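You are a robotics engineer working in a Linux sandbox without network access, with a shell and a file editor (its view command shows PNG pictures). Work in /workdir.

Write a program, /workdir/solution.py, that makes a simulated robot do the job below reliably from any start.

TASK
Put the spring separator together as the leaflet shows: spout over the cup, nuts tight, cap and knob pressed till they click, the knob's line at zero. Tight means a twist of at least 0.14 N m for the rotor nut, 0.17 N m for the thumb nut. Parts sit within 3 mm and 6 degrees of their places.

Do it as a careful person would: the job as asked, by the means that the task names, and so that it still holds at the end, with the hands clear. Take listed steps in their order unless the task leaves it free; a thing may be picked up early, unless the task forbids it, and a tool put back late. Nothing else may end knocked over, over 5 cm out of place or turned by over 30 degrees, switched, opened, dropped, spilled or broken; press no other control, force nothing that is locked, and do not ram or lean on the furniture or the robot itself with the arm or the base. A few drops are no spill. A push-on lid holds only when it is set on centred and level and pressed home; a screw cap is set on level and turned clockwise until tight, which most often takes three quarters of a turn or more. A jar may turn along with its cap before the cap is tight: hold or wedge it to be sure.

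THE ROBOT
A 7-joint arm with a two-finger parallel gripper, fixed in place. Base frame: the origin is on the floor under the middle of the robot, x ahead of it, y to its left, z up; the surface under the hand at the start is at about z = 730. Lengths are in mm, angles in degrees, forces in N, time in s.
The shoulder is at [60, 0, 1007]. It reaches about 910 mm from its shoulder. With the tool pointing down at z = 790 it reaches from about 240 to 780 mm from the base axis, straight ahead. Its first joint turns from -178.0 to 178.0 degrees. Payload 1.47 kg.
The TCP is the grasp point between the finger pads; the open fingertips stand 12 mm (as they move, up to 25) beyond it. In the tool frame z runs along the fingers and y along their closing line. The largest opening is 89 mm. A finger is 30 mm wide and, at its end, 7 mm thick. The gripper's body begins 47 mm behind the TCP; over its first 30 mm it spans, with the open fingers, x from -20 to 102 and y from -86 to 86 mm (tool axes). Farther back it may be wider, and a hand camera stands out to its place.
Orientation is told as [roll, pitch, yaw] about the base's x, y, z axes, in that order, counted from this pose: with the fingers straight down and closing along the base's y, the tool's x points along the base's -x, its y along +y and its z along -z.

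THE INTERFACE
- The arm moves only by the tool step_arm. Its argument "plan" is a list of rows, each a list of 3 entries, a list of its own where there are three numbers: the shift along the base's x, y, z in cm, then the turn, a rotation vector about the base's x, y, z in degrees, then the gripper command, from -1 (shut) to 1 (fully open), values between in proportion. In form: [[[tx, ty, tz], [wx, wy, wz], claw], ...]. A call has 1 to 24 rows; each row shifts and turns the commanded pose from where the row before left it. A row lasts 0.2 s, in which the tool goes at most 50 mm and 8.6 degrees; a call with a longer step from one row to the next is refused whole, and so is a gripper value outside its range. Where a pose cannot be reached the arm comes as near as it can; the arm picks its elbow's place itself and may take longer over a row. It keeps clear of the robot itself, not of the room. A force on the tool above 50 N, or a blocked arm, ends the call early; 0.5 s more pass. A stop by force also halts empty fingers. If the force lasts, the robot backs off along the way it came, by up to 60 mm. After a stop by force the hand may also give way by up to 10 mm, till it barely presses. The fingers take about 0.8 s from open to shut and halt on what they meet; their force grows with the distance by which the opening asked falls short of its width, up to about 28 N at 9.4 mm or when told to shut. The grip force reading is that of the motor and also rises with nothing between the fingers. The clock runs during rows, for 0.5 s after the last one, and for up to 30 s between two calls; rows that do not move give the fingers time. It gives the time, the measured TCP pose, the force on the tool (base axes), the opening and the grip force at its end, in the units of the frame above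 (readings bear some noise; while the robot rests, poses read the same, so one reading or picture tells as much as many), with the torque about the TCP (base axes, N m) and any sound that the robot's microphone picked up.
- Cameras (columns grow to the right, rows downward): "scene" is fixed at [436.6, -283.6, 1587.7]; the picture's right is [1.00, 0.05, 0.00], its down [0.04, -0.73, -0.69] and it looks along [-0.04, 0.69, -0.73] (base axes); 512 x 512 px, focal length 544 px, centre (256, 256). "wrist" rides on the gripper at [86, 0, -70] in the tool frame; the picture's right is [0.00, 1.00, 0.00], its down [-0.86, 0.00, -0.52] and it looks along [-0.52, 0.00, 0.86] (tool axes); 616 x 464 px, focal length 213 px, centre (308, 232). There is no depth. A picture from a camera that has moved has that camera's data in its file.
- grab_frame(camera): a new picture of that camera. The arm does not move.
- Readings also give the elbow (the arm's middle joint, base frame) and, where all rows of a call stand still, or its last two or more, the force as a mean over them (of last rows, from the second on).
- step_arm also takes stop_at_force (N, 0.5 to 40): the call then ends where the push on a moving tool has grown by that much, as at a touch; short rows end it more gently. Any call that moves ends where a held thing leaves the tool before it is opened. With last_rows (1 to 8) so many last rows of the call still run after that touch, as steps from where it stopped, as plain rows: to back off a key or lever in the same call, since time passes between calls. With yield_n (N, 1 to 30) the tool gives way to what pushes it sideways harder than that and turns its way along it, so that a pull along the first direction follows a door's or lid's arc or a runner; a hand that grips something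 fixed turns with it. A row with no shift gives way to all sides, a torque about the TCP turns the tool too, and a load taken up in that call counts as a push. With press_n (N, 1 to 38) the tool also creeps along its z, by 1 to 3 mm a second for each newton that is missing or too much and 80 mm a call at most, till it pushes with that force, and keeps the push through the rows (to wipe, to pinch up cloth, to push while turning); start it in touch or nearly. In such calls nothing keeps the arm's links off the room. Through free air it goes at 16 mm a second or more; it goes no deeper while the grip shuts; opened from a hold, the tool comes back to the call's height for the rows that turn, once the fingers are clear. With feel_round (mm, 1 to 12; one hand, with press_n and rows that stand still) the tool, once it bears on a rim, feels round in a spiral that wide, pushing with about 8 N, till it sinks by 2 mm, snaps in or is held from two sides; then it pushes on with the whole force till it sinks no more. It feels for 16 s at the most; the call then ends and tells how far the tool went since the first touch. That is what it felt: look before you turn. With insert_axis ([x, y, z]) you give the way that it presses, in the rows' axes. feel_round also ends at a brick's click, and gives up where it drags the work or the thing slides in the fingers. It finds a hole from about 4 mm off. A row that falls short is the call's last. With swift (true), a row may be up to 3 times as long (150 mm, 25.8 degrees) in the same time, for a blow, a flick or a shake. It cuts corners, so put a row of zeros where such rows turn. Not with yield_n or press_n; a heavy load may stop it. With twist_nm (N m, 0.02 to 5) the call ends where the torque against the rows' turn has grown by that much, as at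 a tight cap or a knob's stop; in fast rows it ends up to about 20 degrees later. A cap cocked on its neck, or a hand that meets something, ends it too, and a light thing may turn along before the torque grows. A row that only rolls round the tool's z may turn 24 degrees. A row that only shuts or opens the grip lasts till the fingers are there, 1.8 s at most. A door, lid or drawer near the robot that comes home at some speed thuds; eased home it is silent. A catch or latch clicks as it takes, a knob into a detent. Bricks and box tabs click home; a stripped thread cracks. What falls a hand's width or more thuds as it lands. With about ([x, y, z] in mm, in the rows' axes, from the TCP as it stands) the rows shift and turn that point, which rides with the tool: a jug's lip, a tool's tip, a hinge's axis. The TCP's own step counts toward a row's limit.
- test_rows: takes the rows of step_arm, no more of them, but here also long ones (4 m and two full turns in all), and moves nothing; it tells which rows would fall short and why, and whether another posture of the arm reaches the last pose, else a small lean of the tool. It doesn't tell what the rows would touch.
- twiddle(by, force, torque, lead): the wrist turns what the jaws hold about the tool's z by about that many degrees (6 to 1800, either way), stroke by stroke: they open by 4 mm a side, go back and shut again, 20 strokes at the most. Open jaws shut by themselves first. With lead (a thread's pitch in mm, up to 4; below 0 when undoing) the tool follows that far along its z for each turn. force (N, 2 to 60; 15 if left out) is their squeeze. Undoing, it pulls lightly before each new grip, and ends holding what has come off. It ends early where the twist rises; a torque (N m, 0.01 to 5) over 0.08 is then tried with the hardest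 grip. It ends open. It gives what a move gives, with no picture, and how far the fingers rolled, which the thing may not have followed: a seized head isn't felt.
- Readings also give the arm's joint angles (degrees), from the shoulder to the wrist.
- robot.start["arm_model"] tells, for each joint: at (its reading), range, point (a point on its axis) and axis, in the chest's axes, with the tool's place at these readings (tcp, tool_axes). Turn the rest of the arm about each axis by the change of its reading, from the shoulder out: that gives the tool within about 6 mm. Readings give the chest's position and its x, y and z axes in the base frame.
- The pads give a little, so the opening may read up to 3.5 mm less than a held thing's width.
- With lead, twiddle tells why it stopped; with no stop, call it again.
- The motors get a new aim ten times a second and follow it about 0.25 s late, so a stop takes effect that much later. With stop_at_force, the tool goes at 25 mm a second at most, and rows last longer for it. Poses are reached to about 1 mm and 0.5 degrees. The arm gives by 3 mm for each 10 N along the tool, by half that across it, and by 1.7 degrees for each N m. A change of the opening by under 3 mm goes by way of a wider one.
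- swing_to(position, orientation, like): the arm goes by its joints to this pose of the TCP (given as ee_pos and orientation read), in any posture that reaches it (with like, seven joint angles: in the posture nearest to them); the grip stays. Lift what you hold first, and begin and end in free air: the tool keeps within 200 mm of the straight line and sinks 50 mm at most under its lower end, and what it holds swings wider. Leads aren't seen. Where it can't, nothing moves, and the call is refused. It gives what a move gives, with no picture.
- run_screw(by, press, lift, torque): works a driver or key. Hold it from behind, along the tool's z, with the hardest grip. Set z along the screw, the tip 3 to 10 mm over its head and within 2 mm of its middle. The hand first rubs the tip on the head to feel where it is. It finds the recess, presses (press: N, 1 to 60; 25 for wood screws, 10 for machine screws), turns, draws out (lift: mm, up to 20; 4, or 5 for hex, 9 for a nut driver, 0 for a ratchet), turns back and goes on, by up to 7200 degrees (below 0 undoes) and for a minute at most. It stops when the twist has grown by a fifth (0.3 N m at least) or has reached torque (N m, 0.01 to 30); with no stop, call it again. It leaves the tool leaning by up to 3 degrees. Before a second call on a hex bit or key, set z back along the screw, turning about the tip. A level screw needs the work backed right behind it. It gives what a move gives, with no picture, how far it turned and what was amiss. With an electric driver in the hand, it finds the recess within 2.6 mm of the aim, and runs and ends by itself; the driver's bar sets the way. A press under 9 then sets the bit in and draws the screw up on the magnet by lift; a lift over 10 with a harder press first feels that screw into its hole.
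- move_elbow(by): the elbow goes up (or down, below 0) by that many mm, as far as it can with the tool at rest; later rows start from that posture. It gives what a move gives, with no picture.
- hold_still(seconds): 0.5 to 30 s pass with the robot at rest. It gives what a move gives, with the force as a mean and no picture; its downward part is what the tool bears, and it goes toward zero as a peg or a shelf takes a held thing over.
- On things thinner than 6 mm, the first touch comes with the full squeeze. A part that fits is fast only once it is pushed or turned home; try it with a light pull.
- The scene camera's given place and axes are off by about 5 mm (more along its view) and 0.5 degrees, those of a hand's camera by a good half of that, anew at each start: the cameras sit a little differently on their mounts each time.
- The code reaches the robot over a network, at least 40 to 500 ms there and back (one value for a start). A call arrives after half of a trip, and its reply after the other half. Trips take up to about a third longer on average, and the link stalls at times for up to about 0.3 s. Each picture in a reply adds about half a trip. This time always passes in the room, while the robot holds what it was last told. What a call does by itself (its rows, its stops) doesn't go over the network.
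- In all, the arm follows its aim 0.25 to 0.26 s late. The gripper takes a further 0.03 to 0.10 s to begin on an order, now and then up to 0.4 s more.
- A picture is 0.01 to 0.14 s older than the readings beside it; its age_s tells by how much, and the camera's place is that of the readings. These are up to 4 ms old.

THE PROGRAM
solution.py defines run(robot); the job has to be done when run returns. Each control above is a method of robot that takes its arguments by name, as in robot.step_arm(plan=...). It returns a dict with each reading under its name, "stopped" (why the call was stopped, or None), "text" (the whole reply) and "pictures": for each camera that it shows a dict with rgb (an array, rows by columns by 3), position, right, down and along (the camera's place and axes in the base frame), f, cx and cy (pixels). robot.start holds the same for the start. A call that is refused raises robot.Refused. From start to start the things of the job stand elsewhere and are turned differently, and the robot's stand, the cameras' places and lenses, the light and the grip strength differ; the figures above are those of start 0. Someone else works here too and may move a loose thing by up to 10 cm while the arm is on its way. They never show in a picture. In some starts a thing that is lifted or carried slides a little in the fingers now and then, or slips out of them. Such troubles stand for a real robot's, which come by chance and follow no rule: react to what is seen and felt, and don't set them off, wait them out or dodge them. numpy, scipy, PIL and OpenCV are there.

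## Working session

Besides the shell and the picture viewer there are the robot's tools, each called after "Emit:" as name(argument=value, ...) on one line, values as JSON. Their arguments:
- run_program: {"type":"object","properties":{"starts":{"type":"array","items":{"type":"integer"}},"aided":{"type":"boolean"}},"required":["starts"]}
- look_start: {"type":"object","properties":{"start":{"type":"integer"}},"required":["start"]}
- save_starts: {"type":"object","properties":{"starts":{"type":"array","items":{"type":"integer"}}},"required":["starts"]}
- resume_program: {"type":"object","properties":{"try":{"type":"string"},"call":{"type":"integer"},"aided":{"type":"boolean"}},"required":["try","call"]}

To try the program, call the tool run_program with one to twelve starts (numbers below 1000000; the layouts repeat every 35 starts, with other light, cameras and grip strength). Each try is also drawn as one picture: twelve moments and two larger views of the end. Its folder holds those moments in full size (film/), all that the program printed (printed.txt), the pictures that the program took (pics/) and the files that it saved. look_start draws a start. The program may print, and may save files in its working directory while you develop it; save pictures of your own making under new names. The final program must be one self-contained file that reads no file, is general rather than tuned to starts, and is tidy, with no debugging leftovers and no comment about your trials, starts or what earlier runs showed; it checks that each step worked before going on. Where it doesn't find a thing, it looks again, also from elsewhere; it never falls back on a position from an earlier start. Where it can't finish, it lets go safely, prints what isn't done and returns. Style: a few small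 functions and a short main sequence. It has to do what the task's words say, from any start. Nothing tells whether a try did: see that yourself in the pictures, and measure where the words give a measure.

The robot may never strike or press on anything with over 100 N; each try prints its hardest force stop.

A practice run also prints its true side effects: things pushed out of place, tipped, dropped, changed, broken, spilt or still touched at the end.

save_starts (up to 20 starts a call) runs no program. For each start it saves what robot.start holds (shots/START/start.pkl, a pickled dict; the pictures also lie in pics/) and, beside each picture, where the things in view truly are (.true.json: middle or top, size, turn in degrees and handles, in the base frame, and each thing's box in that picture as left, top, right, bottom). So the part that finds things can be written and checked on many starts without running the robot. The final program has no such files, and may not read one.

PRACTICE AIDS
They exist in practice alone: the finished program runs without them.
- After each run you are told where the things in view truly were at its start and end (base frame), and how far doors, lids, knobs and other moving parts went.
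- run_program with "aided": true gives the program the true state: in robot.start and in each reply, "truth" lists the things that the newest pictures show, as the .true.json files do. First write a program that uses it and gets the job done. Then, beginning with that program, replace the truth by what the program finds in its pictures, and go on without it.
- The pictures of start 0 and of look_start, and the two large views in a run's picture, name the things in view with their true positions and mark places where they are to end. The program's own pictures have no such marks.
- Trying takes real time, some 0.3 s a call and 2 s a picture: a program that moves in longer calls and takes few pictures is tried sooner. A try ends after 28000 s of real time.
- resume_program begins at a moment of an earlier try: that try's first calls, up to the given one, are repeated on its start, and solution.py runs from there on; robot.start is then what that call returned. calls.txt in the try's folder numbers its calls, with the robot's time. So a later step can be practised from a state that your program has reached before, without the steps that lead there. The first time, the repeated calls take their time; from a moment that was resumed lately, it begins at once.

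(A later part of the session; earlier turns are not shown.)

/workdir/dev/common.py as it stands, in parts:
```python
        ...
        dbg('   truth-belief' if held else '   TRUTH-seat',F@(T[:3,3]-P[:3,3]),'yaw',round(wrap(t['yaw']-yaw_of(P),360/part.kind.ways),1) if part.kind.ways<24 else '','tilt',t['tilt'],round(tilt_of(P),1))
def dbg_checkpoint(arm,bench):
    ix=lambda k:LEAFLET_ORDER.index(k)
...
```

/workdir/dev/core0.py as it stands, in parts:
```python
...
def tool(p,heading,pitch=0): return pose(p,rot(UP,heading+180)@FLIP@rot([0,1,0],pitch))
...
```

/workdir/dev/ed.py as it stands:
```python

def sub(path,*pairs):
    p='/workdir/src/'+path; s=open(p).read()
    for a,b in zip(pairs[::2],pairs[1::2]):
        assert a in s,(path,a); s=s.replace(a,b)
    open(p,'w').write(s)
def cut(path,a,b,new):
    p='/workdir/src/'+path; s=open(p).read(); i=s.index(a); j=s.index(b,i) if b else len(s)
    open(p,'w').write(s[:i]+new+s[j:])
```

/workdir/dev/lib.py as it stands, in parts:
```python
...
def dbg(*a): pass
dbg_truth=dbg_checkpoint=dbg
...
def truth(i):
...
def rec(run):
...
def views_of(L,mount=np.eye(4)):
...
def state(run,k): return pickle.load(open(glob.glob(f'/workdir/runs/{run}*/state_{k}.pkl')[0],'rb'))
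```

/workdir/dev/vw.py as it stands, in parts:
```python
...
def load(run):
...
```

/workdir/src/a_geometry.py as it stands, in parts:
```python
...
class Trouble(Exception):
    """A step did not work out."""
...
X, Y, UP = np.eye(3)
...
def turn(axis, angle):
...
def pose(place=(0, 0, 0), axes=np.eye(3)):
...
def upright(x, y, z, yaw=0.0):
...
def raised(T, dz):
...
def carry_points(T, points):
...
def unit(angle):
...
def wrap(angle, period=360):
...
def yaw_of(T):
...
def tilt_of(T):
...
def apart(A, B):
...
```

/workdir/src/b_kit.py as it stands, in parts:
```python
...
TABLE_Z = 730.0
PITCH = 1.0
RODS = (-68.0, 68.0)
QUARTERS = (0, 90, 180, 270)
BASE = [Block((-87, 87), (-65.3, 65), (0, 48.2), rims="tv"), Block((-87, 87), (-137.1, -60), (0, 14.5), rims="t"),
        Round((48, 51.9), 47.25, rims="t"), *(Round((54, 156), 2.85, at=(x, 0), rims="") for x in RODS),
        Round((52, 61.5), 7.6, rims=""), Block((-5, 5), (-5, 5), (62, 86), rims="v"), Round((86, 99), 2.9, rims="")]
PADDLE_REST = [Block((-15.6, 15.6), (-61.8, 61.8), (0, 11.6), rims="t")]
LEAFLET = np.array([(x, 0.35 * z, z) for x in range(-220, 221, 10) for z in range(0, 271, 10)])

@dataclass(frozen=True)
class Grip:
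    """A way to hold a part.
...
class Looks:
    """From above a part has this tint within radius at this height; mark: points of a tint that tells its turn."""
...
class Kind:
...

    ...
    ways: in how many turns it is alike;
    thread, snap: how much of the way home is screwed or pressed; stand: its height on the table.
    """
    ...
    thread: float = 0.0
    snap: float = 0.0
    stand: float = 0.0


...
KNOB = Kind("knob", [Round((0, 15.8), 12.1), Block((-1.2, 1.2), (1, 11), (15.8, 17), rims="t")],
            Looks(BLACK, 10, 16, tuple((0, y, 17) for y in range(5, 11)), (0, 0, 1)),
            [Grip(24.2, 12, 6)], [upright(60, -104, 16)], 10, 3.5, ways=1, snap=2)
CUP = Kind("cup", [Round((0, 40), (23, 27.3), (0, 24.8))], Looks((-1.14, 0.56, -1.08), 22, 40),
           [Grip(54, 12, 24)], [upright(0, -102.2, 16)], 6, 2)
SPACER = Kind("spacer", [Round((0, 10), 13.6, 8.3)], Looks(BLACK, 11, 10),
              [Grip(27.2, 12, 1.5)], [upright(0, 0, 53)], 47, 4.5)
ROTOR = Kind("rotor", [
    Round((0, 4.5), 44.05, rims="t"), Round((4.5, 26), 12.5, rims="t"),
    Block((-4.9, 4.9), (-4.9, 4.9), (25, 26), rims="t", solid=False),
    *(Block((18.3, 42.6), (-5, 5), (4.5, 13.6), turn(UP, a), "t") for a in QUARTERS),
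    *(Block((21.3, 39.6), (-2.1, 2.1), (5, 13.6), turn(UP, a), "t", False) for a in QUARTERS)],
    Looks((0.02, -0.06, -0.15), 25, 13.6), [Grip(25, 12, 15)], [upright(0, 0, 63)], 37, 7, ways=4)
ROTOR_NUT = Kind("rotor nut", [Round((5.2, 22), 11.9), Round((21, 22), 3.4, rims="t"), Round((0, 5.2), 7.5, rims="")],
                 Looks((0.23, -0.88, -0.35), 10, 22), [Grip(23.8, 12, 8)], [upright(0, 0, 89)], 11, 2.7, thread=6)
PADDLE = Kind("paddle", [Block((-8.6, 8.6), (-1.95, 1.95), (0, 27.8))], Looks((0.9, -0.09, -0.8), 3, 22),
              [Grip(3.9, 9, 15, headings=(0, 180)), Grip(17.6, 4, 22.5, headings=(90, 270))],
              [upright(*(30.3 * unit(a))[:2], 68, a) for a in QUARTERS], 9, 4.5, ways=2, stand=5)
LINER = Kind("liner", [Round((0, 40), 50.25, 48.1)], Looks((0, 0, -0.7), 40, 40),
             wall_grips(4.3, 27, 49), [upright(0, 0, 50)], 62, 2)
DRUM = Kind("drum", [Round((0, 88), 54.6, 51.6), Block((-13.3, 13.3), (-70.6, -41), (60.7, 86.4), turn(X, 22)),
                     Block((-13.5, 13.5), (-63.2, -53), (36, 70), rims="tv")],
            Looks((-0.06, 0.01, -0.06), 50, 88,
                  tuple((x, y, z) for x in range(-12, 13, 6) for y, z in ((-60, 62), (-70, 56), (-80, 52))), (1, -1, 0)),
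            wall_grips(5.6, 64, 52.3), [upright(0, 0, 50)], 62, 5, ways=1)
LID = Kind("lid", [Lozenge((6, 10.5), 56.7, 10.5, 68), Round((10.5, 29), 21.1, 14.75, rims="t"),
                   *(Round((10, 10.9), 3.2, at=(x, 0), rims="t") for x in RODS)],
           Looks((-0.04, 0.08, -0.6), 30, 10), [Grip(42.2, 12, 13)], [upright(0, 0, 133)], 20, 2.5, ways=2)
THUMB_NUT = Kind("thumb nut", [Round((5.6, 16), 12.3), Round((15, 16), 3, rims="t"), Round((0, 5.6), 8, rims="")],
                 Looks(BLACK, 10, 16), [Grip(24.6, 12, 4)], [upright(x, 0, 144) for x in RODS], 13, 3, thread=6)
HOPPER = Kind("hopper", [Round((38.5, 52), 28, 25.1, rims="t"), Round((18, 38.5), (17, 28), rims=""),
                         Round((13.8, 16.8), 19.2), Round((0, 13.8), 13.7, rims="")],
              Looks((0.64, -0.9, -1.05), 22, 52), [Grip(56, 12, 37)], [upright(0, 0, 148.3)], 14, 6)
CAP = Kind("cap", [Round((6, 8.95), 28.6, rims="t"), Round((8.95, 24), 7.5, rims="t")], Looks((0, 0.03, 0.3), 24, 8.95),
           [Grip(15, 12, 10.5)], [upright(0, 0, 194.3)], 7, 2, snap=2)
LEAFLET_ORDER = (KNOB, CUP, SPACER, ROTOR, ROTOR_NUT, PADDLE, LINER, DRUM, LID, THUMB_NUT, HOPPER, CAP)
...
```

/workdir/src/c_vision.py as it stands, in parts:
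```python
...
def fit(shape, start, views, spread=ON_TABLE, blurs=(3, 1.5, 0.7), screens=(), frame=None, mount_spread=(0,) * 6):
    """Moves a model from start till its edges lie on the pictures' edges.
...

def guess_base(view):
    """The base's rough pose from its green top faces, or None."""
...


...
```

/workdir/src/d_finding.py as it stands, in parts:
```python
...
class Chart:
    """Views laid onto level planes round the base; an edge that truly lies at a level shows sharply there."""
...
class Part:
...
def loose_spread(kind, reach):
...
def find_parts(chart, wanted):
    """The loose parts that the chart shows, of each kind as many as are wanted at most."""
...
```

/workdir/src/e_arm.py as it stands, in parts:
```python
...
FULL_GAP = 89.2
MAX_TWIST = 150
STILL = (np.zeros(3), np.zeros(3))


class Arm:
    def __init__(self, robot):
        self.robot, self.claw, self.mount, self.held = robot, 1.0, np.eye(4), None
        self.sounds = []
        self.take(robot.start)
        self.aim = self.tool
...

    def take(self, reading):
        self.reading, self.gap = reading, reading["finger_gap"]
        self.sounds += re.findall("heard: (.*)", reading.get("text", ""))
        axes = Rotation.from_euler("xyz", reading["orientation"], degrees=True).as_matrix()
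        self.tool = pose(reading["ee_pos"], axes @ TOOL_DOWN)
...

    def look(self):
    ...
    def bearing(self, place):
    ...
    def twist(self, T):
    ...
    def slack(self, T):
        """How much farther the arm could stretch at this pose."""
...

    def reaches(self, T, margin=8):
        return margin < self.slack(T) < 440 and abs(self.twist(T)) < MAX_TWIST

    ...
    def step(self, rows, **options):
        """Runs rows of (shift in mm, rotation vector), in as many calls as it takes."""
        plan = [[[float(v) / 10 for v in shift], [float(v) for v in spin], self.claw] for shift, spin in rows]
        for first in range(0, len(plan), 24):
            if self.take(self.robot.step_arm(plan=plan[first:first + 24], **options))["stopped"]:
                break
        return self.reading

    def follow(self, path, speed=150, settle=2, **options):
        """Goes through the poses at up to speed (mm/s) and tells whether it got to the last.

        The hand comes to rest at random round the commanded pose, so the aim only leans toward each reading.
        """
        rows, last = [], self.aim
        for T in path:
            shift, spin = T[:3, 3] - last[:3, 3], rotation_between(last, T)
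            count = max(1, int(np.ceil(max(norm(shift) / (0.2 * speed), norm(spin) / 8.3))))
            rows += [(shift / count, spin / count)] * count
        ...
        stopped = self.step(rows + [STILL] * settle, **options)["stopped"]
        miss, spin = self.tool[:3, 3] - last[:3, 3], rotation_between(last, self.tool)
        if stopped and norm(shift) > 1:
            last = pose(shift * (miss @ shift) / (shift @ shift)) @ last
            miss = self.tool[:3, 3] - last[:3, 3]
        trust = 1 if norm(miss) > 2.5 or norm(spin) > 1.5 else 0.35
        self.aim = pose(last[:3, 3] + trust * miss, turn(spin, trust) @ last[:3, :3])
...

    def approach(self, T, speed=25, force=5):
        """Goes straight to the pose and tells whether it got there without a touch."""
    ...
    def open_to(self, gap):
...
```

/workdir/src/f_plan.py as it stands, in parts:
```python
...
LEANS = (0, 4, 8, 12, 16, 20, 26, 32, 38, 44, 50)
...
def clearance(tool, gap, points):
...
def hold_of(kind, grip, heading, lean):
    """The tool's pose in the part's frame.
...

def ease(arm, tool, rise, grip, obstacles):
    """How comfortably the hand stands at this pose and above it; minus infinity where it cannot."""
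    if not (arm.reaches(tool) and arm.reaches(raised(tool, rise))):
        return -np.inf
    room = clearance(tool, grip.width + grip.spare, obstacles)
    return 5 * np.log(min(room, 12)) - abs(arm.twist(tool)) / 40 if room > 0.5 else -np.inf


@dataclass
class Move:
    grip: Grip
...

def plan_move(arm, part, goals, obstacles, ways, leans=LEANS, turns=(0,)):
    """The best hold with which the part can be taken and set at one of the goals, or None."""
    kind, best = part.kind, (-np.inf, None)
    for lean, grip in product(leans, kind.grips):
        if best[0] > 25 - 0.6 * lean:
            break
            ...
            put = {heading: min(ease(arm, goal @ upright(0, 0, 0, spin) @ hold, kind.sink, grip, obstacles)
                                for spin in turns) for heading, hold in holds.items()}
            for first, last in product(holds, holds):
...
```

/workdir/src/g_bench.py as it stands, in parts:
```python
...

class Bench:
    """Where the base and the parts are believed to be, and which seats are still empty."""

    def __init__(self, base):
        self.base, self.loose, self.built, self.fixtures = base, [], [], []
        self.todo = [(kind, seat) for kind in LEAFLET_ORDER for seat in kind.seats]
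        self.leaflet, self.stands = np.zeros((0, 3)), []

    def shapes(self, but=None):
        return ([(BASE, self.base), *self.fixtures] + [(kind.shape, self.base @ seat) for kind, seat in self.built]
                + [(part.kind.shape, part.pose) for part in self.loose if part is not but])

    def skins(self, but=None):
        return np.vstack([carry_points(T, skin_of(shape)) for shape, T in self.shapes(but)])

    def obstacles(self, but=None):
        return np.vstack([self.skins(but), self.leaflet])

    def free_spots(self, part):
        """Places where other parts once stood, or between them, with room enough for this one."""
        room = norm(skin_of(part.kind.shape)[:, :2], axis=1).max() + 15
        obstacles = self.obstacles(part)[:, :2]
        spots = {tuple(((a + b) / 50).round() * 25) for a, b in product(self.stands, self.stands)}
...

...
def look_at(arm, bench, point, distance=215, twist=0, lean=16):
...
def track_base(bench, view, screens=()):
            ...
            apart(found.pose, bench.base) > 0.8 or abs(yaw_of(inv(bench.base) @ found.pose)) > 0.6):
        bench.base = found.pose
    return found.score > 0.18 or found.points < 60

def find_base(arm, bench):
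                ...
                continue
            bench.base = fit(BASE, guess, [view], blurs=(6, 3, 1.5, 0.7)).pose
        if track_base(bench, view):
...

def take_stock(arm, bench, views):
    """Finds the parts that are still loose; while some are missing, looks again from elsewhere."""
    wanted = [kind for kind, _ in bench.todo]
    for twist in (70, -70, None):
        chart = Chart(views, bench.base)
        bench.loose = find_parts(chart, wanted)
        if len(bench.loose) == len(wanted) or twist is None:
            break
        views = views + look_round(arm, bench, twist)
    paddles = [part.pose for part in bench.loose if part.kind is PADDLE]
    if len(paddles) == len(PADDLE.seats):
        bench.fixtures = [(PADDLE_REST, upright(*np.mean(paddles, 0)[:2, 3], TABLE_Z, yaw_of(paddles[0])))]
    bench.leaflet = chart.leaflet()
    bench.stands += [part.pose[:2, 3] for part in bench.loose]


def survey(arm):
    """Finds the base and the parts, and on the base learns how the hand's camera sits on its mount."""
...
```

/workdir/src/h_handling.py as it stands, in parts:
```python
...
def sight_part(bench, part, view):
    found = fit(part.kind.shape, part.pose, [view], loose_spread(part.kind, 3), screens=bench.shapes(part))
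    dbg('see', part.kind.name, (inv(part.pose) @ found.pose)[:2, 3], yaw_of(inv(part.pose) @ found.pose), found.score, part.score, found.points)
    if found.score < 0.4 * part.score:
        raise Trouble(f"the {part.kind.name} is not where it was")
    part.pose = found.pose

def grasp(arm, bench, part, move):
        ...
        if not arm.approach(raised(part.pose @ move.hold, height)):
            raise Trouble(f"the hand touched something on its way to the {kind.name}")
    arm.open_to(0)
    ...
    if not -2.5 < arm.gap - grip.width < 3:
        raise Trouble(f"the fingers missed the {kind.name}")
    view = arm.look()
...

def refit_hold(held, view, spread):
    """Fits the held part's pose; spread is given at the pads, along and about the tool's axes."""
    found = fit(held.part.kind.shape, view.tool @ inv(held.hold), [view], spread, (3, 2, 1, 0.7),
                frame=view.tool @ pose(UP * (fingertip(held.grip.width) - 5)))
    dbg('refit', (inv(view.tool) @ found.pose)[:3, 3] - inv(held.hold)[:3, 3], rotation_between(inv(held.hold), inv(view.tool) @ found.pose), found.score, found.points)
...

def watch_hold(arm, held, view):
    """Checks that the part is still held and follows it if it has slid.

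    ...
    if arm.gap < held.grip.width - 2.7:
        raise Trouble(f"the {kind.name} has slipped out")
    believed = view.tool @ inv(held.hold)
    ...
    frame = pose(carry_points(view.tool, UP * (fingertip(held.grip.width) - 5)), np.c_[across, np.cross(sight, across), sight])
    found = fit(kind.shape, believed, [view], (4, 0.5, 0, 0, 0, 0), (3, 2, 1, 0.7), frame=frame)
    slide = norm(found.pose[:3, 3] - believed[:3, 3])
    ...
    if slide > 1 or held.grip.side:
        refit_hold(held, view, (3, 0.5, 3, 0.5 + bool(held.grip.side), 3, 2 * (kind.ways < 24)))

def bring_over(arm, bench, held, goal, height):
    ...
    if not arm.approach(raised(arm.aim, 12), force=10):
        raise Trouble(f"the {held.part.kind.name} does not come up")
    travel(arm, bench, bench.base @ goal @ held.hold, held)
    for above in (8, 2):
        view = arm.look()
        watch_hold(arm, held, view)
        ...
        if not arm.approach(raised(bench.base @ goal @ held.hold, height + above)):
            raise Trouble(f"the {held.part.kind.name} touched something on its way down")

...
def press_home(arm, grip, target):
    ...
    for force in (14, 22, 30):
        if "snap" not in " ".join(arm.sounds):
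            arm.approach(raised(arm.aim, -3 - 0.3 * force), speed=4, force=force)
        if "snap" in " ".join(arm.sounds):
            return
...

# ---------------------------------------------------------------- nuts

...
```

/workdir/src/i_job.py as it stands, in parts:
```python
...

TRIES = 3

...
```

View /workdir/v/p2.png

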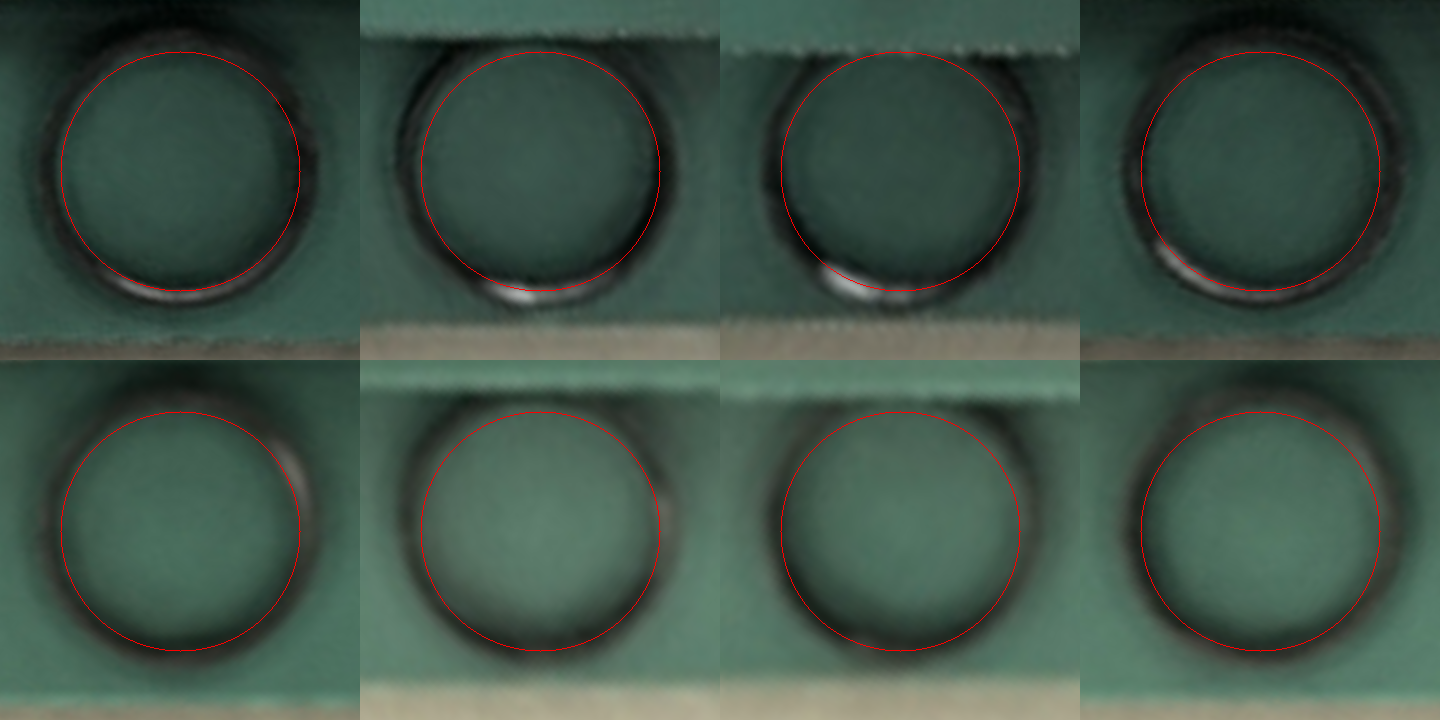

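```bash
cd /workdir
cp -r src src_012; cd dev; cat > /tmp/e.py <<'E'
from ed import *
sub('b_kit.py',
 '[Grip(54, 12, 24)], [upright(0, -102.2, 16)], 6, 2)','[Grip(54, 12, 24)], [upright(0, -102, 16)], 6, 1.3)',
 '''              [Grip(3.9, 9, 15, headings=(0, 180)), Grip(17.6, 4, 22.5, headings=(90, 270))],
              [upright(*(30.3 * unit(a))[:2], 68, a) for a in QUARTERS], 9, 4.5, ways=2, stand=5)''',
 '''              [Grip(3.9, 9, 15, headings=(0, 180))], [upright(*(30.3 * unit(a))[:2], 68, a) for a in QUARTERS],
              9, 4.5, ways=2, stand=5)''')
sub('c_vision.py','''def guess_base(view):''','''def best_fit(shape, starts, views, spread, **options):
    """The best of the fits from several starts; the first is kept unless another is clearly better."""
    fits = [fit(shape, start, views, spread, **options) for start in starts]
    return max(fits, key=lambda found: found.score * (1.1 if found is fits[0] else 1))


def guess_base(view):''')
sub('e_arm.py',
'''    def reaches(self, T, margin=8):
''','''    def reaches(self, T, margin):
''',
'''        for first in range(0, len(plan), 24):
            if self.take(self.robot.step_arm(plan=plan[first:first + 24], **options))["stopped"]:
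                break
        return self.reading
''','''        try:
            for first in range(0, len(plan), 24):
                if self.take(self.robot.step_arm(plan=plan[first:first + 24], **options))["stopped"]:
                    break
        except self.robot.Refused as refusal:
            raise Trouble(f"a move was refused ({refusal})") from refusal
        return self.reading

    def unloaded(self):
        """Where the tool would be if the force on it were taken away."""
        force, along = np.array(self.reading["contact_force"]), self.tool[:3, 2]
        return self.tool[:3, 3] - GIVE * (force + along * (force @ along))
''',
'''    def follow(self, path, speed=150, settle=2, **options):
        """Goes through the poses at up to speed (mm/s) and tells whether it got to the last.''',
'''    def follow(self, path, speed=150, spin_rate=41.5, settle=2, **options):
        """Goes through the poses at up to speed (mm/s) and spin_rate (degrees/s); tells whether it got to the last.''',
'max(norm(shift) / (0.2 * speed), norm(spin) / 8.3))','max(norm(shift) / speed, norm(spin) / spin_rate) / ROW_TIME)',
'miss, spin = self.tool[:3, 3] - last[:3, 3], rotation','miss, spin = self.unloaded() - last[:3, 3], rotation',
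'            miss = self.tool[:3, 3] - last[:3, 3]\n','            miss = self.unloaded() - last[:3, 3]\n',
'MAX_TWIST = 150\n','MAX_TWIST = 150\nROW_TIME = 0.2\nGIVE = 0.15\n')
cut('f_plan.py','def ease(','@dataclass','''def ease(arm, tool, rise, grip, obstacles):
    """How comfortably the hand stands at this pose and above it; minus infinity where it cannot."""
    if not (arm.reaches(tool, -5) and arm.reaches(raised(tool, rise), -5)):
        return -np.inf
    room = clearance(tool, grip.width + grip.spare, obstacles)
    strain = max(0, 9 - min(arm.slack(tool), arm.slack(raised(tool, rise))))
    return 5 * np.log(min(room, 12)) - abs(arm.twist(tool)) / 40 - 1.2 * strain if room > 0.5 else -np.inf


''')
cut('g_bench.py','class Bench:','    def skins(','''class Bench:
    """Where the base and the parts are believed to be."""

    def __init__(self, base):
        self.base, self.loose, self.built, self.fixtures = base, [], [], []
        self.leaflet, self.stands = np.zeros((0, 3)), []

    def wanted(self):
        """The kinds of the parts that are not yet on the machine."""
        built = [part.kind for part in self.built]
        return [kind for kind in LEAFLET_ORDER for _ in kind.seats[built.count(kind):]]

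    def move_base(self, T):
        for part in self.built:
            part.pose = T @ inv(self.base) @ part.pose
        self.base = T

    def shapes(self, but=None):
        return [(BASE, self.base), *self.fixtures,
                *((part.kind.shape, part.pose) for part in self.built + self.loose if part is not but)]

''')
sub('g_bench.py','''        bench.base = found.pose
    return''','''        bench.move_base(found.pose)
    return''',
'            bench.base = fit(BASE, guess, [view], blurs=(6, 3, 1.5, 0.7)).pose','            bench.move_base(fit(BASE, guess, [view], blurs=(6, 3, 1.5, 0.7)).pose)',
'    wanted = [kind for kind, _ in bench.todo]\n','    wanted = bench.wanted()\n')
E
python3 /tmp/e.py; cat > plan_test.py <<'E'
from lib import *
import time
from types import SimpleNamespace as NS
NAMES={'speed knob':KNOB,'catch cup':CUP,'spacer ring':SPACER,'rotor':ROTOR,'rotor nut':ROTOR_NUT,'rotor paddle':PADDLE,'liner ring':LINER,'separator drum':DRUM,'drum lid':LID,'thumb nut':THUMB_NUT,'hopper':HOPPER,'hopper cap':CAP}
def true_pose(t):
    T=upright(*t['centre'][:2],t['foot_top_z'][0],t['yaw'])
    if t['name']=='separator drum': T=T@pose((0,21.5,0))
    return T
if __name__=='__main__':
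  B=pickle.load(open('bases.pkl','rb'))
  for i in map(int,sys.argv[1:]):
    s=pickle.load(open(f'/workdir/shots/{i}/start.pkl','rb')); arm=Arm(NS(start=s))
    bench=Bench(B[i]); bench.loose=[Part(NAMES[t['name']],true_pose(t),1) for t in truth(i) if t['name'] in NAMES]
    bench.leaflet=carry_points(B[i]@upright(0,150,0),LEAFLET); bench.stands=[p.pose[:2,3] for p in bench.loose]
    out=[]; t0=time.time(); n=len(bench.loose)
    for kind in LEAFLET_ORDER:
        for part,seat in zip([p for p in bench.loose if p.kind is kind],kind.seats):
            obs=bench.obstacles(part)
            m=plan_move(arm,part,[B[i]@seat],obs,kind.ways,turns=(0,-30,-60) if kind.thread else (0,))
            if m is None: out.append(f'{kind.name}:NONE')
            else:
                g=m.grip; c=(clearance(part.pose@m.hold,g.width+g.spare,obs),clearance(m.goal@m.hold,g.width+g.spare,obs))
                sl=min(arm.slack(raised(m.goal@m.hold,kind.sink)),arm.slack(raised(part.pose@m.hold,15)))
                if tilt_of(m.hold)>9 or min(c)<4 or sl<4: out.append(f"{kind.name[:7]}:{tilt_of(m.hold):.0f}"+(f"/c{c[0]:.0f},{c[1]:.0f}" if min(c)<4 else '')+(f"/s{sl:.0f}" if sl<4 else ''))
            part.pose=B[i]@seat; bench.loose.remove(part); bench.built.append(part)
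    print(i,n,' '.join(out),round(time.time()-t0),flush=True)
E
python3 plan_test.py $(seq 0 17) > /tmp/a.txt & python3 plan_test.py $(seq 18 34) > /tmp/b.txt; wait; cat /tmp/a.txt /tmp/b.txt
```

```text
Traceback (most recent call last):
  File "/tmp/e.py", line 1, in <module>
    from ed import *
ModuleNotFoundError: No module named 'ed'
Traceback (most recent call last):
  File "/workdir/dev/plan_test.py", line 18, in <module>
    obs=bench.obstacles(part)
  File "<string>", line 789, in obstacles
  File "<string>", line 786, in skins
  File "<string>", line 782, in shapes
TypeError: cannot unpack non-iterable Part object
Traceback (most recent call last):
  File "/workdir/dev/plan_test.py", line 18, in <module>
    obs=bench.obstacles(part)
  File "<string>", line 789, in obstacles
  File "<string>", line 786, in skins
  File "<string>", line 782, in shapes
TypeError: cannot unpack non-iterable Part object
```

```bash
cd /workdir/dev; PYTHONPATH=. python3 /tmp/e.py; export OMP_NUM_THREADS=1; python3 plan_test.py $(seq 0 17) > /tmp/a.txt & python3 plan_test.py $(seq 18 34) > /tmp/b.txt; wait; cat /tmp/a.txt /tmp/b.txt
```

```text
0 16 drum:16 2
1 16 rotor:20 2
2 16 paddle:0/s-0 paddle:12 paddle:20 drum:26 lid:26 thumb n:12 cap:12 2
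3 16  2
4 16 drum:16 2
5 16 paddle:12 paddle:8/s3 drum:26 lid:26 2
6 16  2
7 16  3
8 16 drum:26 thumb n:16 3
9 16 paddle:0/c14,4 drum:32 2
10 16 lid:32 2
11 16 drum:NONE lid:26 thumb n:16 2
12 16 drum:26 lid:32 2
13 16 paddle:0/c14,4 2
14 16  2
15 16 drum:16 2
16 16 drum:12 thumb n:12 2
17 16 lid:12/c4,22 2
18 16  2
19 16  2
20 16  3
21 16 drum:16 lid:38 2
22 16 paddle:0/c13,4 drum:20 3
23 16 drum:12 lid:16 2
24 16 hopper:NONE 2
25 16 drum:38 lid:26 thumb n:16 2
26 16 drum:26 2
27 16 paddle:0/c13,4 drum:20/s2 2
28 16  2
29 16 drum:12 2
30 16 drum:38 lid:26 2
31 16 drum:20 2
32 16 rotor:16 drum:12 2
33 16 paddle:0/s4 drum:38/s1 lid:32 2
34 16 liner:20/c99,3 lid:20 2
```

```bash
cd /workdir/dev; python3 - <<'E'
from plan_test import *
B=pickle.load(open('bases.pkl','rb'))
for i,k in ((24,HOPPER),(11,DRUM)):
    s=pickle.load(open(f'/workdir/shots/{i}/start.pkl','rb')); arm=Arm(NS(start=s))
    P=[Part(NAMES[t['name']],true_pose(t),1) for t in truth(i) if t['name'] in NAMES]
    for p in P: print(p.kind.name,carry_points(inv(B[i]),p.pose[:3,3]).round(),round(norm(p.pose[:2,3]-arm.shoulder[:2])),round(arm.bearing(p.pose[:3,3])),round(yaw_of(inv(B[i])@p.pose)),end='; ')
    p=[p for p in P if p.kind is k][0]
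    print('\n',[round(arm.slack(p.pose@hold_of(k,k.grips[0],h,0))) for h in (0,90)])
# nearest parts over all layouts
r=[]
for i in range(35):
    s=pickle.load(open(f'/workdir/shots/{i}/start.pkl','rb')); arm=Arm(NS(start=s))
    for t in truth(i):
        if t['name'] in NAMES:
            T=true_pose(t); k=NAMES[t['name']]; r.append((round(arm.slack(T@hold_of(k,k.grips[0],0,0))),round(norm(T[:2,3]-arm.shoulder[:2])),i,t['name']))
print(sorted(r)[-8:])
E
```

```text
spacer [-121. -230.    0.] 415 82 97; rotor [-167. -133.    0.] 521 79 6; paddle [ 134. -252.    5.] 310 44 83; paddle [ 166. -256.    5.] 309 38 83; paddle [ 197. -259.    5.] 311 32 83; paddle [ 229. -264.    5.] 315 26 83; liner [-298. -115.    0.] 617 89 160; cup [  40. -208.    0.] 366 59 13; drum [-278.   47.    0.] 732 79 -131; lid [234.  50.   0.] 622 35 5; hopper [ 56. 140.   0.] 706 51 -70; rotor nut [-235. -227.    0.] 493 92 -137; thumb nut [ 153. -104.    0.] 459 42 89; thumb nut [230. -51.   0.] 521 34 -91; cap [ 279. -145.    0.] 444 25 28; knob [323. -72.   0.] 528 23 -32; 
 [19, 19]
spacer [-151. -242.    0.] 503 66 -14; rotor [ -21. -230.    0.] 485 51 167; paddle [ 102. -240.    5.] 478 36 80; paddle [ 134. -247.    5.] 478 32 80; paddle [ 165. -252.    5.] 481 28 80; paddle [ 197. -259.    5.] 485 25 80; liner [-209. -142.    0.] 618 68 99; cup [ 138. -154.    0.] 569 34 -166; drum [-270.   26.    0.] 796 67 -138; lid [257.  66.   0.] 812 29 -30; hopper [328. -73.   0.] 707 20 18; rotor nut [-255. -229.    0.] 560 75 -80; thumb nut [170. -90.   0.] 639 32 126; thumb nut [131.  43.   0.] 763 37 -2; cap [ 245. -140.    0.] 613 24 0; knob [ 245. -250.    0.] 511 20 16; 
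 [-25, -93]
[(411, 314, 16, 'rotor paddle'), (413, 311, 14, 'rotor paddle'), (413, 311, 16, 'rotor paddle'), (413, 311, 24, 'rotor paddle'), (413, 312, 16, 'rotor paddle'), (414, 310, 24, 'rotor paddle'), (415, 309, 24, 'rotor paddle'), (415, 310, 28, 'rotor paddle')]
```

```bash
cd /workdir/dev; cat > /tmp/e.py <<'E'
from ed import *
sub('b_kit.py',
 '[upright(60, -104, 16)], 10, 3.5, ways=1, snap=2)','[upright(60, -104, 16.7)], 9.3, 3.5, ways=1, snap=1.3)',
 'thread, snap: how much of the way home is screwed or pressed; stand: its height on the table.','thread, snap: how much of the way home is screwed or pressed; tight: the twist (N m) that it must bear;\n    stand: its height on the table.',
 '    snap: float = 0.0\n','    snap: float = 0.0\n    tight: float = 0.0\n',
 '''                 Looks((0.23, -0.88, -0.35), 10, 22), [Grip(23.8, 12, 8)], [upright(0, 0, 89)], 11, 2.7, thread=6)''',
 '''                 Looks((0.23, -0.88, -0.35), 10, 22), [Grip(23.8, 12, 8)], [upright(0, 0, 89)],
                 11, 2.7, thread=6, tight=0.14)''',
 '''[upright(x, 0, 144) for x in RODS], 13, 3, thread=6)''','''[upright(x, 0, 144) for x in RODS],
                 13, 3, thread=6, tight=0.17)''')
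sub('e_arm.py','        self.sounds = []\n','        self.snapped = False\n',
'''        self.sounds += re.findall("heard: (.*)", reading.get("text", ""))
''','''        for sound in re.findall("snap|pop", " ".join(re.findall("heard: (.*)", reading.get("text", "")))):
            self.snapped = sound == "snap"
''')
cut('g_bench.py','def take_stock(','    paddles = ','''def take_stock(arm, bench, views):
    """Finds the parts that are still on the table; while some are missing, looks again from elsewhere."""
    wanted, stuck = bench.wanted(), [part for part in bench.loose if part.pose[2, 3] > TABLE_Z + 10]
    for part in stuck:
        wanted.remove(part.kind)
    for twist in (70, -70, None):
        chart = Chart(views, bench.base)
        found = find_parts(chart, wanted)
        if len(found) == len(wanted) or twist is None:
            break
        views = views + look_round(arm, bench, twist)
    bench.loose = stuck + found
''')
sub('g_bench.py','for part in bench.loose if part.kind is PADDLE]','for part in found if part.kind is PADDLE]','for part in bench.loose]\n\n\ndef survey','for part in found]\n\n\ndef survey')
sub('h_handling.py',
'''    found = fit(part.kind.shape, part.pose, [view], loose_spread(part.kind, 3), screens=bench.shapes(part))
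''','''    starts = [part.pose @ pose(X * shift) for shift in (0, -6, 6)]
    found = best_fit(part.kind.shape, starts, [view], loose_spread(part.kind, 3), screens=bench.shapes(part))
''',
'''        raise Trouble(f"the {part.kind.name} is not where it was")
''','''        bench.loose = [other for other in bench.loose if other is not part]
        raise Trouble("it is not where it was")
''',
'f"the hand touched something on its way to the {kind.name}"','"the hand touched something on its way to it"',
'f"the fingers missed the {kind.name}"','"the fingers missed it"',
'f"the {kind.name} has slipped out"','"it has slipped out"',
'f"the {held.part.kind.name} does not come up"','"it did not come up"',
'f"the {held.part.kind.name} touched something on its way down"','"it touched something on its way down"',
'def refit_hold(held, view, spread):','def refit_hold(held, view, spread, screens=()):',
'spread, (3, 2, 1, 0.7),\n','spread, (3, 2, 1, 0.7), screens,\n',
'def watch_hold(arm, held, view):','def watch_hold(arm, held, view, screens):',
'(3, 2, 1, 0.7), frame=frame)','(3, 2, 1, 0.7), screens, frame)',
'3, 2 * (kind.ways < 24)))','3, 2 * (kind.ways < 24)), screens)',
'watch_hold(arm, held, view)\n','watch_hold(arm, held, view, bench.shapes(held.part))\n',
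'''    for above in (8, 2):
''','''    arm.snapped = False
    for above in (8, 2):
''',
'''        if "snap" not in " ".join(arm.sounds):''','''        if not arm.snapped:''',
'''        if "snap" in " ".join(arm.sounds):''','''        if arm.snapped:''')
cut('h_handling.py','# ---------------------------------------------------------------- nuts',None,'''def fit_at_seat(bench, part, views):
    """Fits the part to what stands on its seat or is caught above it."""
    starts = [raised(part.pose, height) for height in (0, 4, 8, part.kind.sink)]
    spread = (0.7, 0.7, 3, 1, 1, 8 * (part.kind.ways < 24))
    found = best_fit(part.kind.shape, starts, views, spread, screens=bench.shapes(part))
    dbg('SEATED', part.kind.name, (inv(part.pose) @ found.pose)[:3, 3], yaw_of(inv(part.pose) @ found.pose), tilt_of(found.pose), found.score, part.score, found.points)
    return found


def sits_right(part, found):
    off = inv(part.pose) @ found.pose
    return (found.points > 10 and found.score > 0.45 * part.score
            and norm(off[:3, 3]) < 2.7 and max(tilt_of(off), abs(yaw_of(off))) < 4)


def look_at_seat(arm, bench, part):
    return [look_at(arm, bench, carry_points(inv(bench.base), part.pose[:3, 3]), 120, twist, 0) for twist in (60, -60)]


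def check_seated(arm, bench, part):
    """Makes sure that the part is where it was put; in doubt, looks from two more sides."""
    views = [arm.look()]
    dbg_truth(arm, bench, part)
    if not sits_right(part, fit_at_seat(bench, part, views)):
        found = fit_at_seat(bench, part, views + look_at_seat(arm, bench, part))
        if not sits_right(part, found):
            part.pose = found.pose
            raise Trouble("it does not sit right")
    if part.kind.snap and not arm.snapped:
        raise Trouble("it has come off again")


# ---------------------------------------------------------------- nuts

STROKE = 240
SWINGS = (0, -30, -60)
SNUG, AMPLE = 0.12, 0.25


class Nut:
    """A held nut on its thread; the hand swings round it, clockwise as the angle falls.

    left is how far the nut is still above its seat, going by the turns made.
    """

    def __init__(self, arm, move, left, obstacles):
        self.arm, self.grip, self.axis, self.left = arm, move.grip, move.goal[:3, 3], left
        self.home = self.start = move.goal @ move.hold
        high, low = (self.limit(way, obstacles) for way in (1, -1))
        self.last = max(low, min(0, high - STROKE, -STROKE / 2 - arm.twist(self.home)))
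        self.first = min(high, self.last + STROKE)
        self.angle, self.start = 0.0, raised(arm.aim, -left)
        dbg('range', self.first, self.last)

    def tool_at(self, angle, left):
        return pose(self.axis + UP * max(left, -0.3)) @ upright(0, 0, 0, angle) @ pose(-self.axis) @ self.start

    def limit(self, way, obstacles):
        for angle in way * np.arange(0, 300, 5.0):
            T = self.tool_at(angle + 5 * way, 0)
            if not self.arm.reaches(raised(T, self.left), 4) or clearance(T, self.grip.width + 7, obstacles) < 0.5:
                break
        return angle

    def swing(self, angle, step, lead=PITCH, **options):
        """Swings the hand to the angle by rows of that step, sinking by lead for each turn."""
        before, middle = self.angle, (self.angle + angle) / 2
        turns = np.linspace(0, before - angle, 2 + int(abs(before - angle) / step))[1:]
        free = self.arm.follow([self.tool_at(before - t, self.left - lead * t / 360) for t in turns],
                               spin_rate=(step + 1.5) / ROW_TIME, settle=0, swift=step > 7, **options)
        self.angle = middle + wrap(yaw_of(self.arm.tool) - yaw_of(self.start) - middle)
        self.left -= lead * (before - self.angle) / 360
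        return free

    def regrip(self):
        self.arm.open_to(self.grip.width + 7)
        self.start = self.home
        self.swing(self.first, 22, lead=0)
        self.arm.open_to(0)

    def run_down(self, height):
        """Screws on, stroke by stroke, till the nut is at that height or snug."""
        while self.swing(max(self.last, self.angle - 360 * (self.left - height) / PITCH), 15, twist_nm=SNUG):
            if self.left < height + 0.05:
                break
            self.regrip()
        dbg('left', self.left)

    def bears(self, twist):
        """Turns on by small steps; tells whether the nut bore amply more than the twist, or it and the fingers slipped."""
        twists = [0.0]
        while self.angle - 6 > self.last and len(twists) < (15 if max(twists) > 0.1 else 5):
            self.swing(self.angle - 6, 6.5)
            lever = (self.arm.tool[:3, 3] - self.axis) / 1000
            twists.append(self.arm.reading["wrist_torque"][2] + np.cross(lever, self.arm.reading["contact_force"])[2])
            dbg('twist', twists[-1])
            if min(twists[-2:]) > AMPLE or max(twists) > max(twist + 0.03, twists[-1] + 0.09):
                return True
        return False


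''')
cut('i_job.py','TRIES = 3',None,'''TRIES = 5


def set_down(arm, bench, held, spot):
    """Stands the held part at a pose on the table."""
    bring_over(arm, bench, held, inv(bench.base) @ spot, held.part.kind.stand + 4)
    arm.held = None
    insert(arm, spot @ held.hold, play=3)
    let_go(arm, held.grip)
    held.part.pose = spot


def bring_nearer(arm, bench, part):
    """Moves a part that no one hold can take to its seat to where the hand has more choice."""
    spots = sorted(bench.free_spots(part),
                   key=lambda spot: abs(norm(spot - arm.shoulder[:2]) - 520) + 0.2 * norm(spot - part.pose[:2, 3]))
    move = plan_move(arm, part, [upright(*spot, TABLE_Z) for spot in spots[:3]], bench.obstacles(part), ways=24)
    if move is None:
        raise Trouble("it is out of the hand's reach")
    arm.held = grasp(arm, bench, part, move)
    set_down(arm, bench, arm.held, move.goal)


def find_at_seat(arm, bench, kind, seat):
    """A part that is nowhere on the table may have dropped onto its seat."""
    part = Part(kind, bench.base @ seat, 0.5)
    found = fit_at_seat(bench, part, look_at_seat(arm, bench, part))
    if found.score < 0.3:
        raise Trouble("it is nowhere to be seen")
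    bench.loose.append(Part(kind, found.pose, found.score))
    return bench.loose[-1:]


def choose_move(arm, bench, kind, seat):
    """A loose part of this kind and the move that takes it to the seat."""
    parts = [part for part in bench.loose if part.kind is kind] or find_at_seat(arm, bench, kind, seat)
    for moved in (False, True):
        for part in parts:
            move = plan_move(arm, part, [bench.base @ seat], bench.obstacles(part), kind.ways)
            if move:
                dbg('PLAN', kind.name, tilt_of(move.hold), move.grip.side, yaw_of(move.hold), arm.twist(part.pose @ move.hold), arm.twist(move.goal @ move.hold))
                return part, move
        if not moved:
            bring_nearer(arm, bench, parts[0])
    raise Trouble("no hold takes it to its seat")


def fit_part(arm, bench, kind, seat):
    """Sets a part of this kind on the seat. A nut stops a turn short of it, or it would tip what it clamps."""
    part, move = choose_move(arm, bench, kind, seat)
    goal = inv(bench.base) @ move.goal
    held = arm.held = grasp(arm, bench, part, move)
    if apart(part.pose, move.goal) > 4:
        bring_over(arm, bench, held, goal, kind.sink)
    else:
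        arm.approach(raised(move.goal @ held.hold, max(0, part.pose[2, 3] - move.goal[2, 3])))
    part_pose = move.goal = bench.base @ goal
    insert(arm, raised(move.goal @ held.hold, kind.thread + kind.snap), kind.play)
    part.pose, arm.held = raised(move.goal, PITCH * bool(kind.thread)), None
    if kind.snap:
        press_home(arm, move.grip, raised(move.goal @ move.hold, kind.snap))
    if kind.thread:
        Nut(arm, move, kind.thread, bench.obstacles(part)).run_down(PITCH)
    let_go(arm, move.grip)
    check_seated(arm, bench, part)
    bench.loose.remove(part)
    bench.built.append(part)


def tighten(arm, bench, kind, seat):
    """Turns the nut on this seat till it is tight."""
    part = min((part for part in bench.built if part.kind is kind), key=lambda part: apart(part.pose, bench.base @ seat))
    move = plan_move(arm, part, [bench.base @ seat], bench.obstacles(part), kind.ways)
    if move is None:
        raise Trouble("it is out of the hand's reach")
    left = part.pose[2, 3] - move.goal[2, 3]
    part.pose = raised(move.goal, left)
    dbg('PLAN tighten', kind.name, tilt_of(move.hold), arm.twist(move.goal @ move.hold))
    grasp(arm, bench, part, move)
    part.pose = move.goal = raised(part.pose, -left)
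    nut = Nut(arm, move, left, bench.obstacles(part))
    while nut.left > -4:
        nut.run_down(-4)
        nut.regrip()
        if nut.bears(kind.tight):
            let_go(arm, move.grip)
            return check_seated(arm, bench, part)
    raise Trouble("it does not get tight")


def leaflet_steps():
    """The steps in their order; of two nuts the first is tightened once more after the second."""
    for kind in LEAFLET_ORDER:
        yield from ((fit_part, kind, seat) for seat in kind.seats)
        if kind.thread:
            yield from ((tighten, kind, seat) for seat in kind.seats + kind.seats[:-1])


def clear_hand(arm, bench):
    """Puts back what the hand still holds and lifts it clear."""
    held, arm.held = arm.held, None
    if held and arm.gap > held.grip.width - 2.7:
        arm.approach(raised(arm.aim, held.part.kind.sink), force=10)
        try:
            return set_down(arm, bench, held, held.part.pose)
        except Trouble:
            lower(arm, raised(arm.aim, -250))
    arm.open_to(arm.gap + 8)
    arm.approach(raised(arm.aim, 35))


def attempt(arm, bench, step, kind, seat):
    """Tries a step, after each mishap with a fresh look at everything; tells whether it worked."""
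    for tries in range(TRIES):
        try:
            if tries:
                clear_hand(arm, bench)
                take_stock(arm, bench, [find_base(arm, bench)] + look_round(arm, bench))
            step(arm, bench, kind, seat)
            return True
        except Trouble as trouble:
            print(f"{kind.name}: {trouble}")
            dbg('TROUBLE', trouble)
    return False


def assemble(arm, bench, steps):
    """Works through the steps, striking off those that are done, and leaves the hand clear."""
    while steps and attempt(arm, bench, *steps[0]):
        steps.pop(0)
        dbg_checkpoint(arm, bench, steps)
    clear_hand(arm, bench)
    look_at(arm, bench, (0, -60, 120))


def run(robot):
    arm, steps = Arm(robot), list(leaflet_steps())
    try:
        bench = survey(arm)
        dbg_checkpoint(arm, bench, steps)
        assemble(arm, bench, steps)
    except Trouble as trouble:
        print(trouble)
    undone = [f"{'tighten' if step is tighten else 'fit'} the {kind.name}" for step, kind, _ in steps]
    print("not done: " + ", ".join(undone) if undone else "the separator is together")
''')
sub('i_job.py','part_pose = move.goal = ','move.goal = ')
sub('f_plan.py','def plan_move(arm, part, goals, obstacles, ways, leans=LEANS, turns=(0,)):','def plan_move(arm, part, goals, obstacles, ways):',
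'product(leans, kind.grips)','product(LEANS, kind.grips)',
'    kind, best = part.kind, (-np.inf, None)\n','    kind, best = part.kind, (-np.inf, None)\n    swings = (0, -30, -60) if kind.thread else (0,)\n','for spin in turns)','for spin in swings)')
sub('h_handling.py','SWINGS = (0, -30, -60)\n','')
E
PYTHONPATH=. python3 /tmp/e.py
sed -i 's/,turns=(0,-30,-60) if kind.thread else (0,))/)/' plan_test.py
python3 - <<'E'
s=open('/workdir/dev/common.py').read()
i=s.index('def dbg_checkpoint')
s=s[:i]+'''def dbg_checkpoint(arm,bench,steps):
    pk=lambda L:[(LEAFLET_ORDER.index(p.kind),p.pose,p.score) for p in L]
    k=len(list(leaflet_steps()))-len(steps)
    dbg('CHECKPOINT',k,'call',arm.robot.n+arm.robot.offset,'t',arm.reading['time_s'])
    _pickle.dump(dict(n=arm.robot.n+arm.robot.offset,base=bench.base,mount=arm.mount,claw=arm.claw,step=k,loose=pk(bench.loose),built=pk(bench.built),leaflet=bench.leaflet,stands=bench.stands,fix=[T for _,T in bench.fixtures],model=arm.robot.start['arm_model']),open(f'state_{k}.pkl','wb'))
def restore(robot,path):
    s=_pickle.load(open(path,'rb')); robot.start.setdefault('arm_model',s['model']); robot.offset=s['n']
    arm=Arm(robot); arm.mount,arm.claw=s['mount'],s['claw']; bench=Bench(s['base'])
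    un=lambda L:[Part(LEAFLET_ORDER[k],T,d) for k,T,d in L]
    bench.loose=un(s['loose']); bench.leaflet,bench.stands=s['leaflet'],s['stands']
    bench.fixtures=[(PADDLE_REST,T) for T in s['fix']]; steps=list(leaflet_steps())
    if 'step' in s: bench.built=un(s['built']); return arm,bench,steps[s['step']:]
    done=[x for x in steps if x[0] is fit_part][:s['done']]
    bench.built=[Part(k,bench.base@seat,.5) for _,k,seat in done]
    nxt=[i for i,x in enumerate(steps) if x[0] is fit_part][s['done']]
    return arm,bench,steps[nxt:]
'''
open('/workdir/dev/common.py','w').write(s)
E
cat > seat_test.py <<'E'
# offline: seated check and sighting on recorded views
from plan_test import *
import lib,re
for run in sys.argv[1:]:
    L=rec(run); ks=sorted(int(re.findall(r'_(\d+)\.pkl',f)[0]) for f in glob.glob(f'/workdir/runs/{run}/state_*.pkl'))
    todo=[(k,s) for k in LEAFLET_ORDER for s in k.seats]
    V={v.n:v for v in views_of(L,state(run,0)['mount'])}
    for k in ks[1:]:
        s=state(run,k); b=Bench(s['base']); b.built=[Part(kk,b.base@se,.5) for kk,se in todo[:k]]
        b.loose=[Part(LEAFLET_ORDER[kk],T,d) for kk,T,d in s['loose']]
        p=b.built[-1]; v=V[s['n']]; out=[]
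        for dz in (0,-4,-7):
            q=Part(p.kind,raised(p.pose,dz),.5); b.built[-1]=q
            f=fit_at_seat(b,q,[v]); off=inv(q.pose)@f.pose
            out.append(f"{'OK ' if sits_right(q,f) else 'bad'} {off[:3,3].round(1)} t{tilt_of(off):.1f} y{yaw_of(off):.1f} s{f.score:.2f} n{f.points}" if dz==0 else f"{'OK!' if sits_right(q,f) else 'bad'} z{off[2,3]:.1f}")
        print(run[4:],p.kind.name,' | '.join(out))
E
python3 seat_test.py 012_start0 012_start2 012_start11 012_start34
```

```text
start0 knob OK  [-0.1  0.1  0.2] t0.1 y1.2 s0.58 n84 | bad z3.8 | bad z6.6
start0 cup OK  [-0.3  1.1  1.1] t0.5 y-0.0 s0.73 n153 | bad z5.1 | bad z8.1
start0 spacer OK  [-0.3  0.2 -0.6] t0.8 y0.0 s0.60 n76 | bad z3.1 | bad z5.9
start0 rotor OK  [-0.5  0.4  0.8] t0.4 y0.2 s0.67 n309 | bad z4.8 | bad z7.8
start0 rotor nut OK  [-0.3  0.  -0.1] t0.3 y-0.0 s0.56 n85 | bad z3.7 | bad z6.5
start0 paddle OK  [-0.   0.7  0.1] t0.1 y2.2 s0.71 n17 | bad z4.1 | bad z6.8
start0 paddle OK  [ 0.1  0.4 -0.6] t0.9 y0.6 s0.63 n44 | bad z3.0 | bad z5.7
start0 paddle bad [ 0.  -0.1 -0. ] t0.2 y1.6 s0.65 n5 | bad z9.9 | bad z1.4
start0 paddle OK  [-0.1 -0.5  0.3] t0.3 y0.6 s0.62 n33 | bad z3.9 | bad z6.6
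start0 liner OK  [-1.  -0.4 -0.7] t0.4 y-0.0 s0.54 n201 | bad z3.3 | bad z6.2
start0 drum OK  [-0.7  0.9  1.2] t0.5 y0.1 s0.52 n263 | bad z5.2 | bad z8.2
start0 lid OK  [0.3 0.9 0. ] t0.5 y0.7 s0.46 n208 | bad z4.0 | bad z7.0
start0 thumb nut OK  [-0.2  0.1 -1.7] t0.6 y0.0 s0.55 n80 | OK! z2.0 | bad z4.9
start2 knob OK  [ 0.2 -0.7 -0.5] t0.9 y-1.7 s0.47 n83 | bad z3.3 | bad z6.1
start2 cup OK  [-0.5  1.4  2.2] t1.6 y0.0 s0.52 n154 | bad z6.2 | bad z9.2
start2 spacer OK  [ 0.4  0.  -1.4] t0.3 y0.0 s0.59 n78 | OK! z2.6 | bad z5.3
start2 rotor OK  [0.1 0.7 1.4] t0.7 y0.1 s0.56 n313 | bad z5.4 | bad z8.3
start2 rotor nut OK  [ 0.3 -0.3 -1.2] t0.4 y0.0 s0.40 n84 | OK! z2.6 | bad z5.2
start11 knob OK  [0.  0.3 0.4] t0.5 y-1.7 s0.62 n83 | bad z3.9 | bad z6.9
start11 cup OK  [-0.5  1.   0.8] t0.2 y-0.0 s0.74 n148 | bad z4.7 | bad z7.7
start11 spacer OK  [ 0.2 -0.2  0.1] t0.7 y0.0 s0.72 n76 | bad z3.8 | bad z6.9
start11 rotor OK  [-0.4  0.4  0.4] t0.5 y0.2 s0.69 n310 | bad z4.4 | bad z7.3
start34 knob OK  [-0.2  0.2 -0. ] t0.2 y-0.8 s0.66 n84 | bad z3.6 | bad z6.6
start34 cup OK  [0.2 0.9 0.9] t0.2 y0.0 s0.79 n154 | bad z4.9 | bad z7.8
start34 spacer OK  [-0.2 -0.1  0.2] t0.8 y0.0 s0.67 n76 | bad z3.8 | bad z7.4
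start34 rotor OK  [0.3 0.5 0.2] t0.5 y-0.1 s0.72 n321 | bad z4.1 | bad z7.1
start34 rotor nut OK  [-0.  -0.1 -0.6] t0.5 y-0.0 s0.63 n85 | bad z3.2 | bad z5.9
start34 paddle bad [ 0.  -0.3 -0.2] t0.3 y0.9 s0.74 n4 | bad z0.0 | bad z8.0
start34 paddle bad [0.1 1.2 5.3] t0.1 y16.7 s0.48 n54 | bad z3.2 | bad z5.9
start34 paddle bad [ 0.   0.5 -0. ] t0.4 y-1.9 s0.82 n8 | bad z-0.1 | bad z8.9
start34 paddle OK  [-0.2 -0.2  1.3] t0.5 y-0.3 s0.68 n33 | bad z4.6 | bad z8.4
start34 liner OK  [ 0.3 -0.3  0.6] t0.3 y0.0 s0.65 n219 | bad z4.5 | bad z7.5
start34 drum OK  [ 0.  -0.9  0.7] t0.2 y0.2 s0.55 n357 | bad z4.7 | bad z7.7
start34 lid OK  [ 0.6  0.6 -0.4] t0.1 y0.4 s0.62 n209 | bad z3.5 | bad z6.5
start34 thumb nut OK  [-0.6  0.6 -0.5] t0.3 y-0.0 s0.66 n79 | bad z3.4 | bad z6.3
start34 thumb nut OK  [ 0.1  0.4 -1.2] t0.1 y-0.0 s0.66 n80 | bad z2.7 | bad z5.3
start34 hopper OK  [ 0.7 -0.4 -0.3] t0.1 y0.0 s0.69 n148 | bad z3.7 | bad z6.7
start34 cap OK  [ 0.8  0.2 -0.3] t1.3 y-0.0 s0.50 n88 | bad z3.5 | bad z6.4
```

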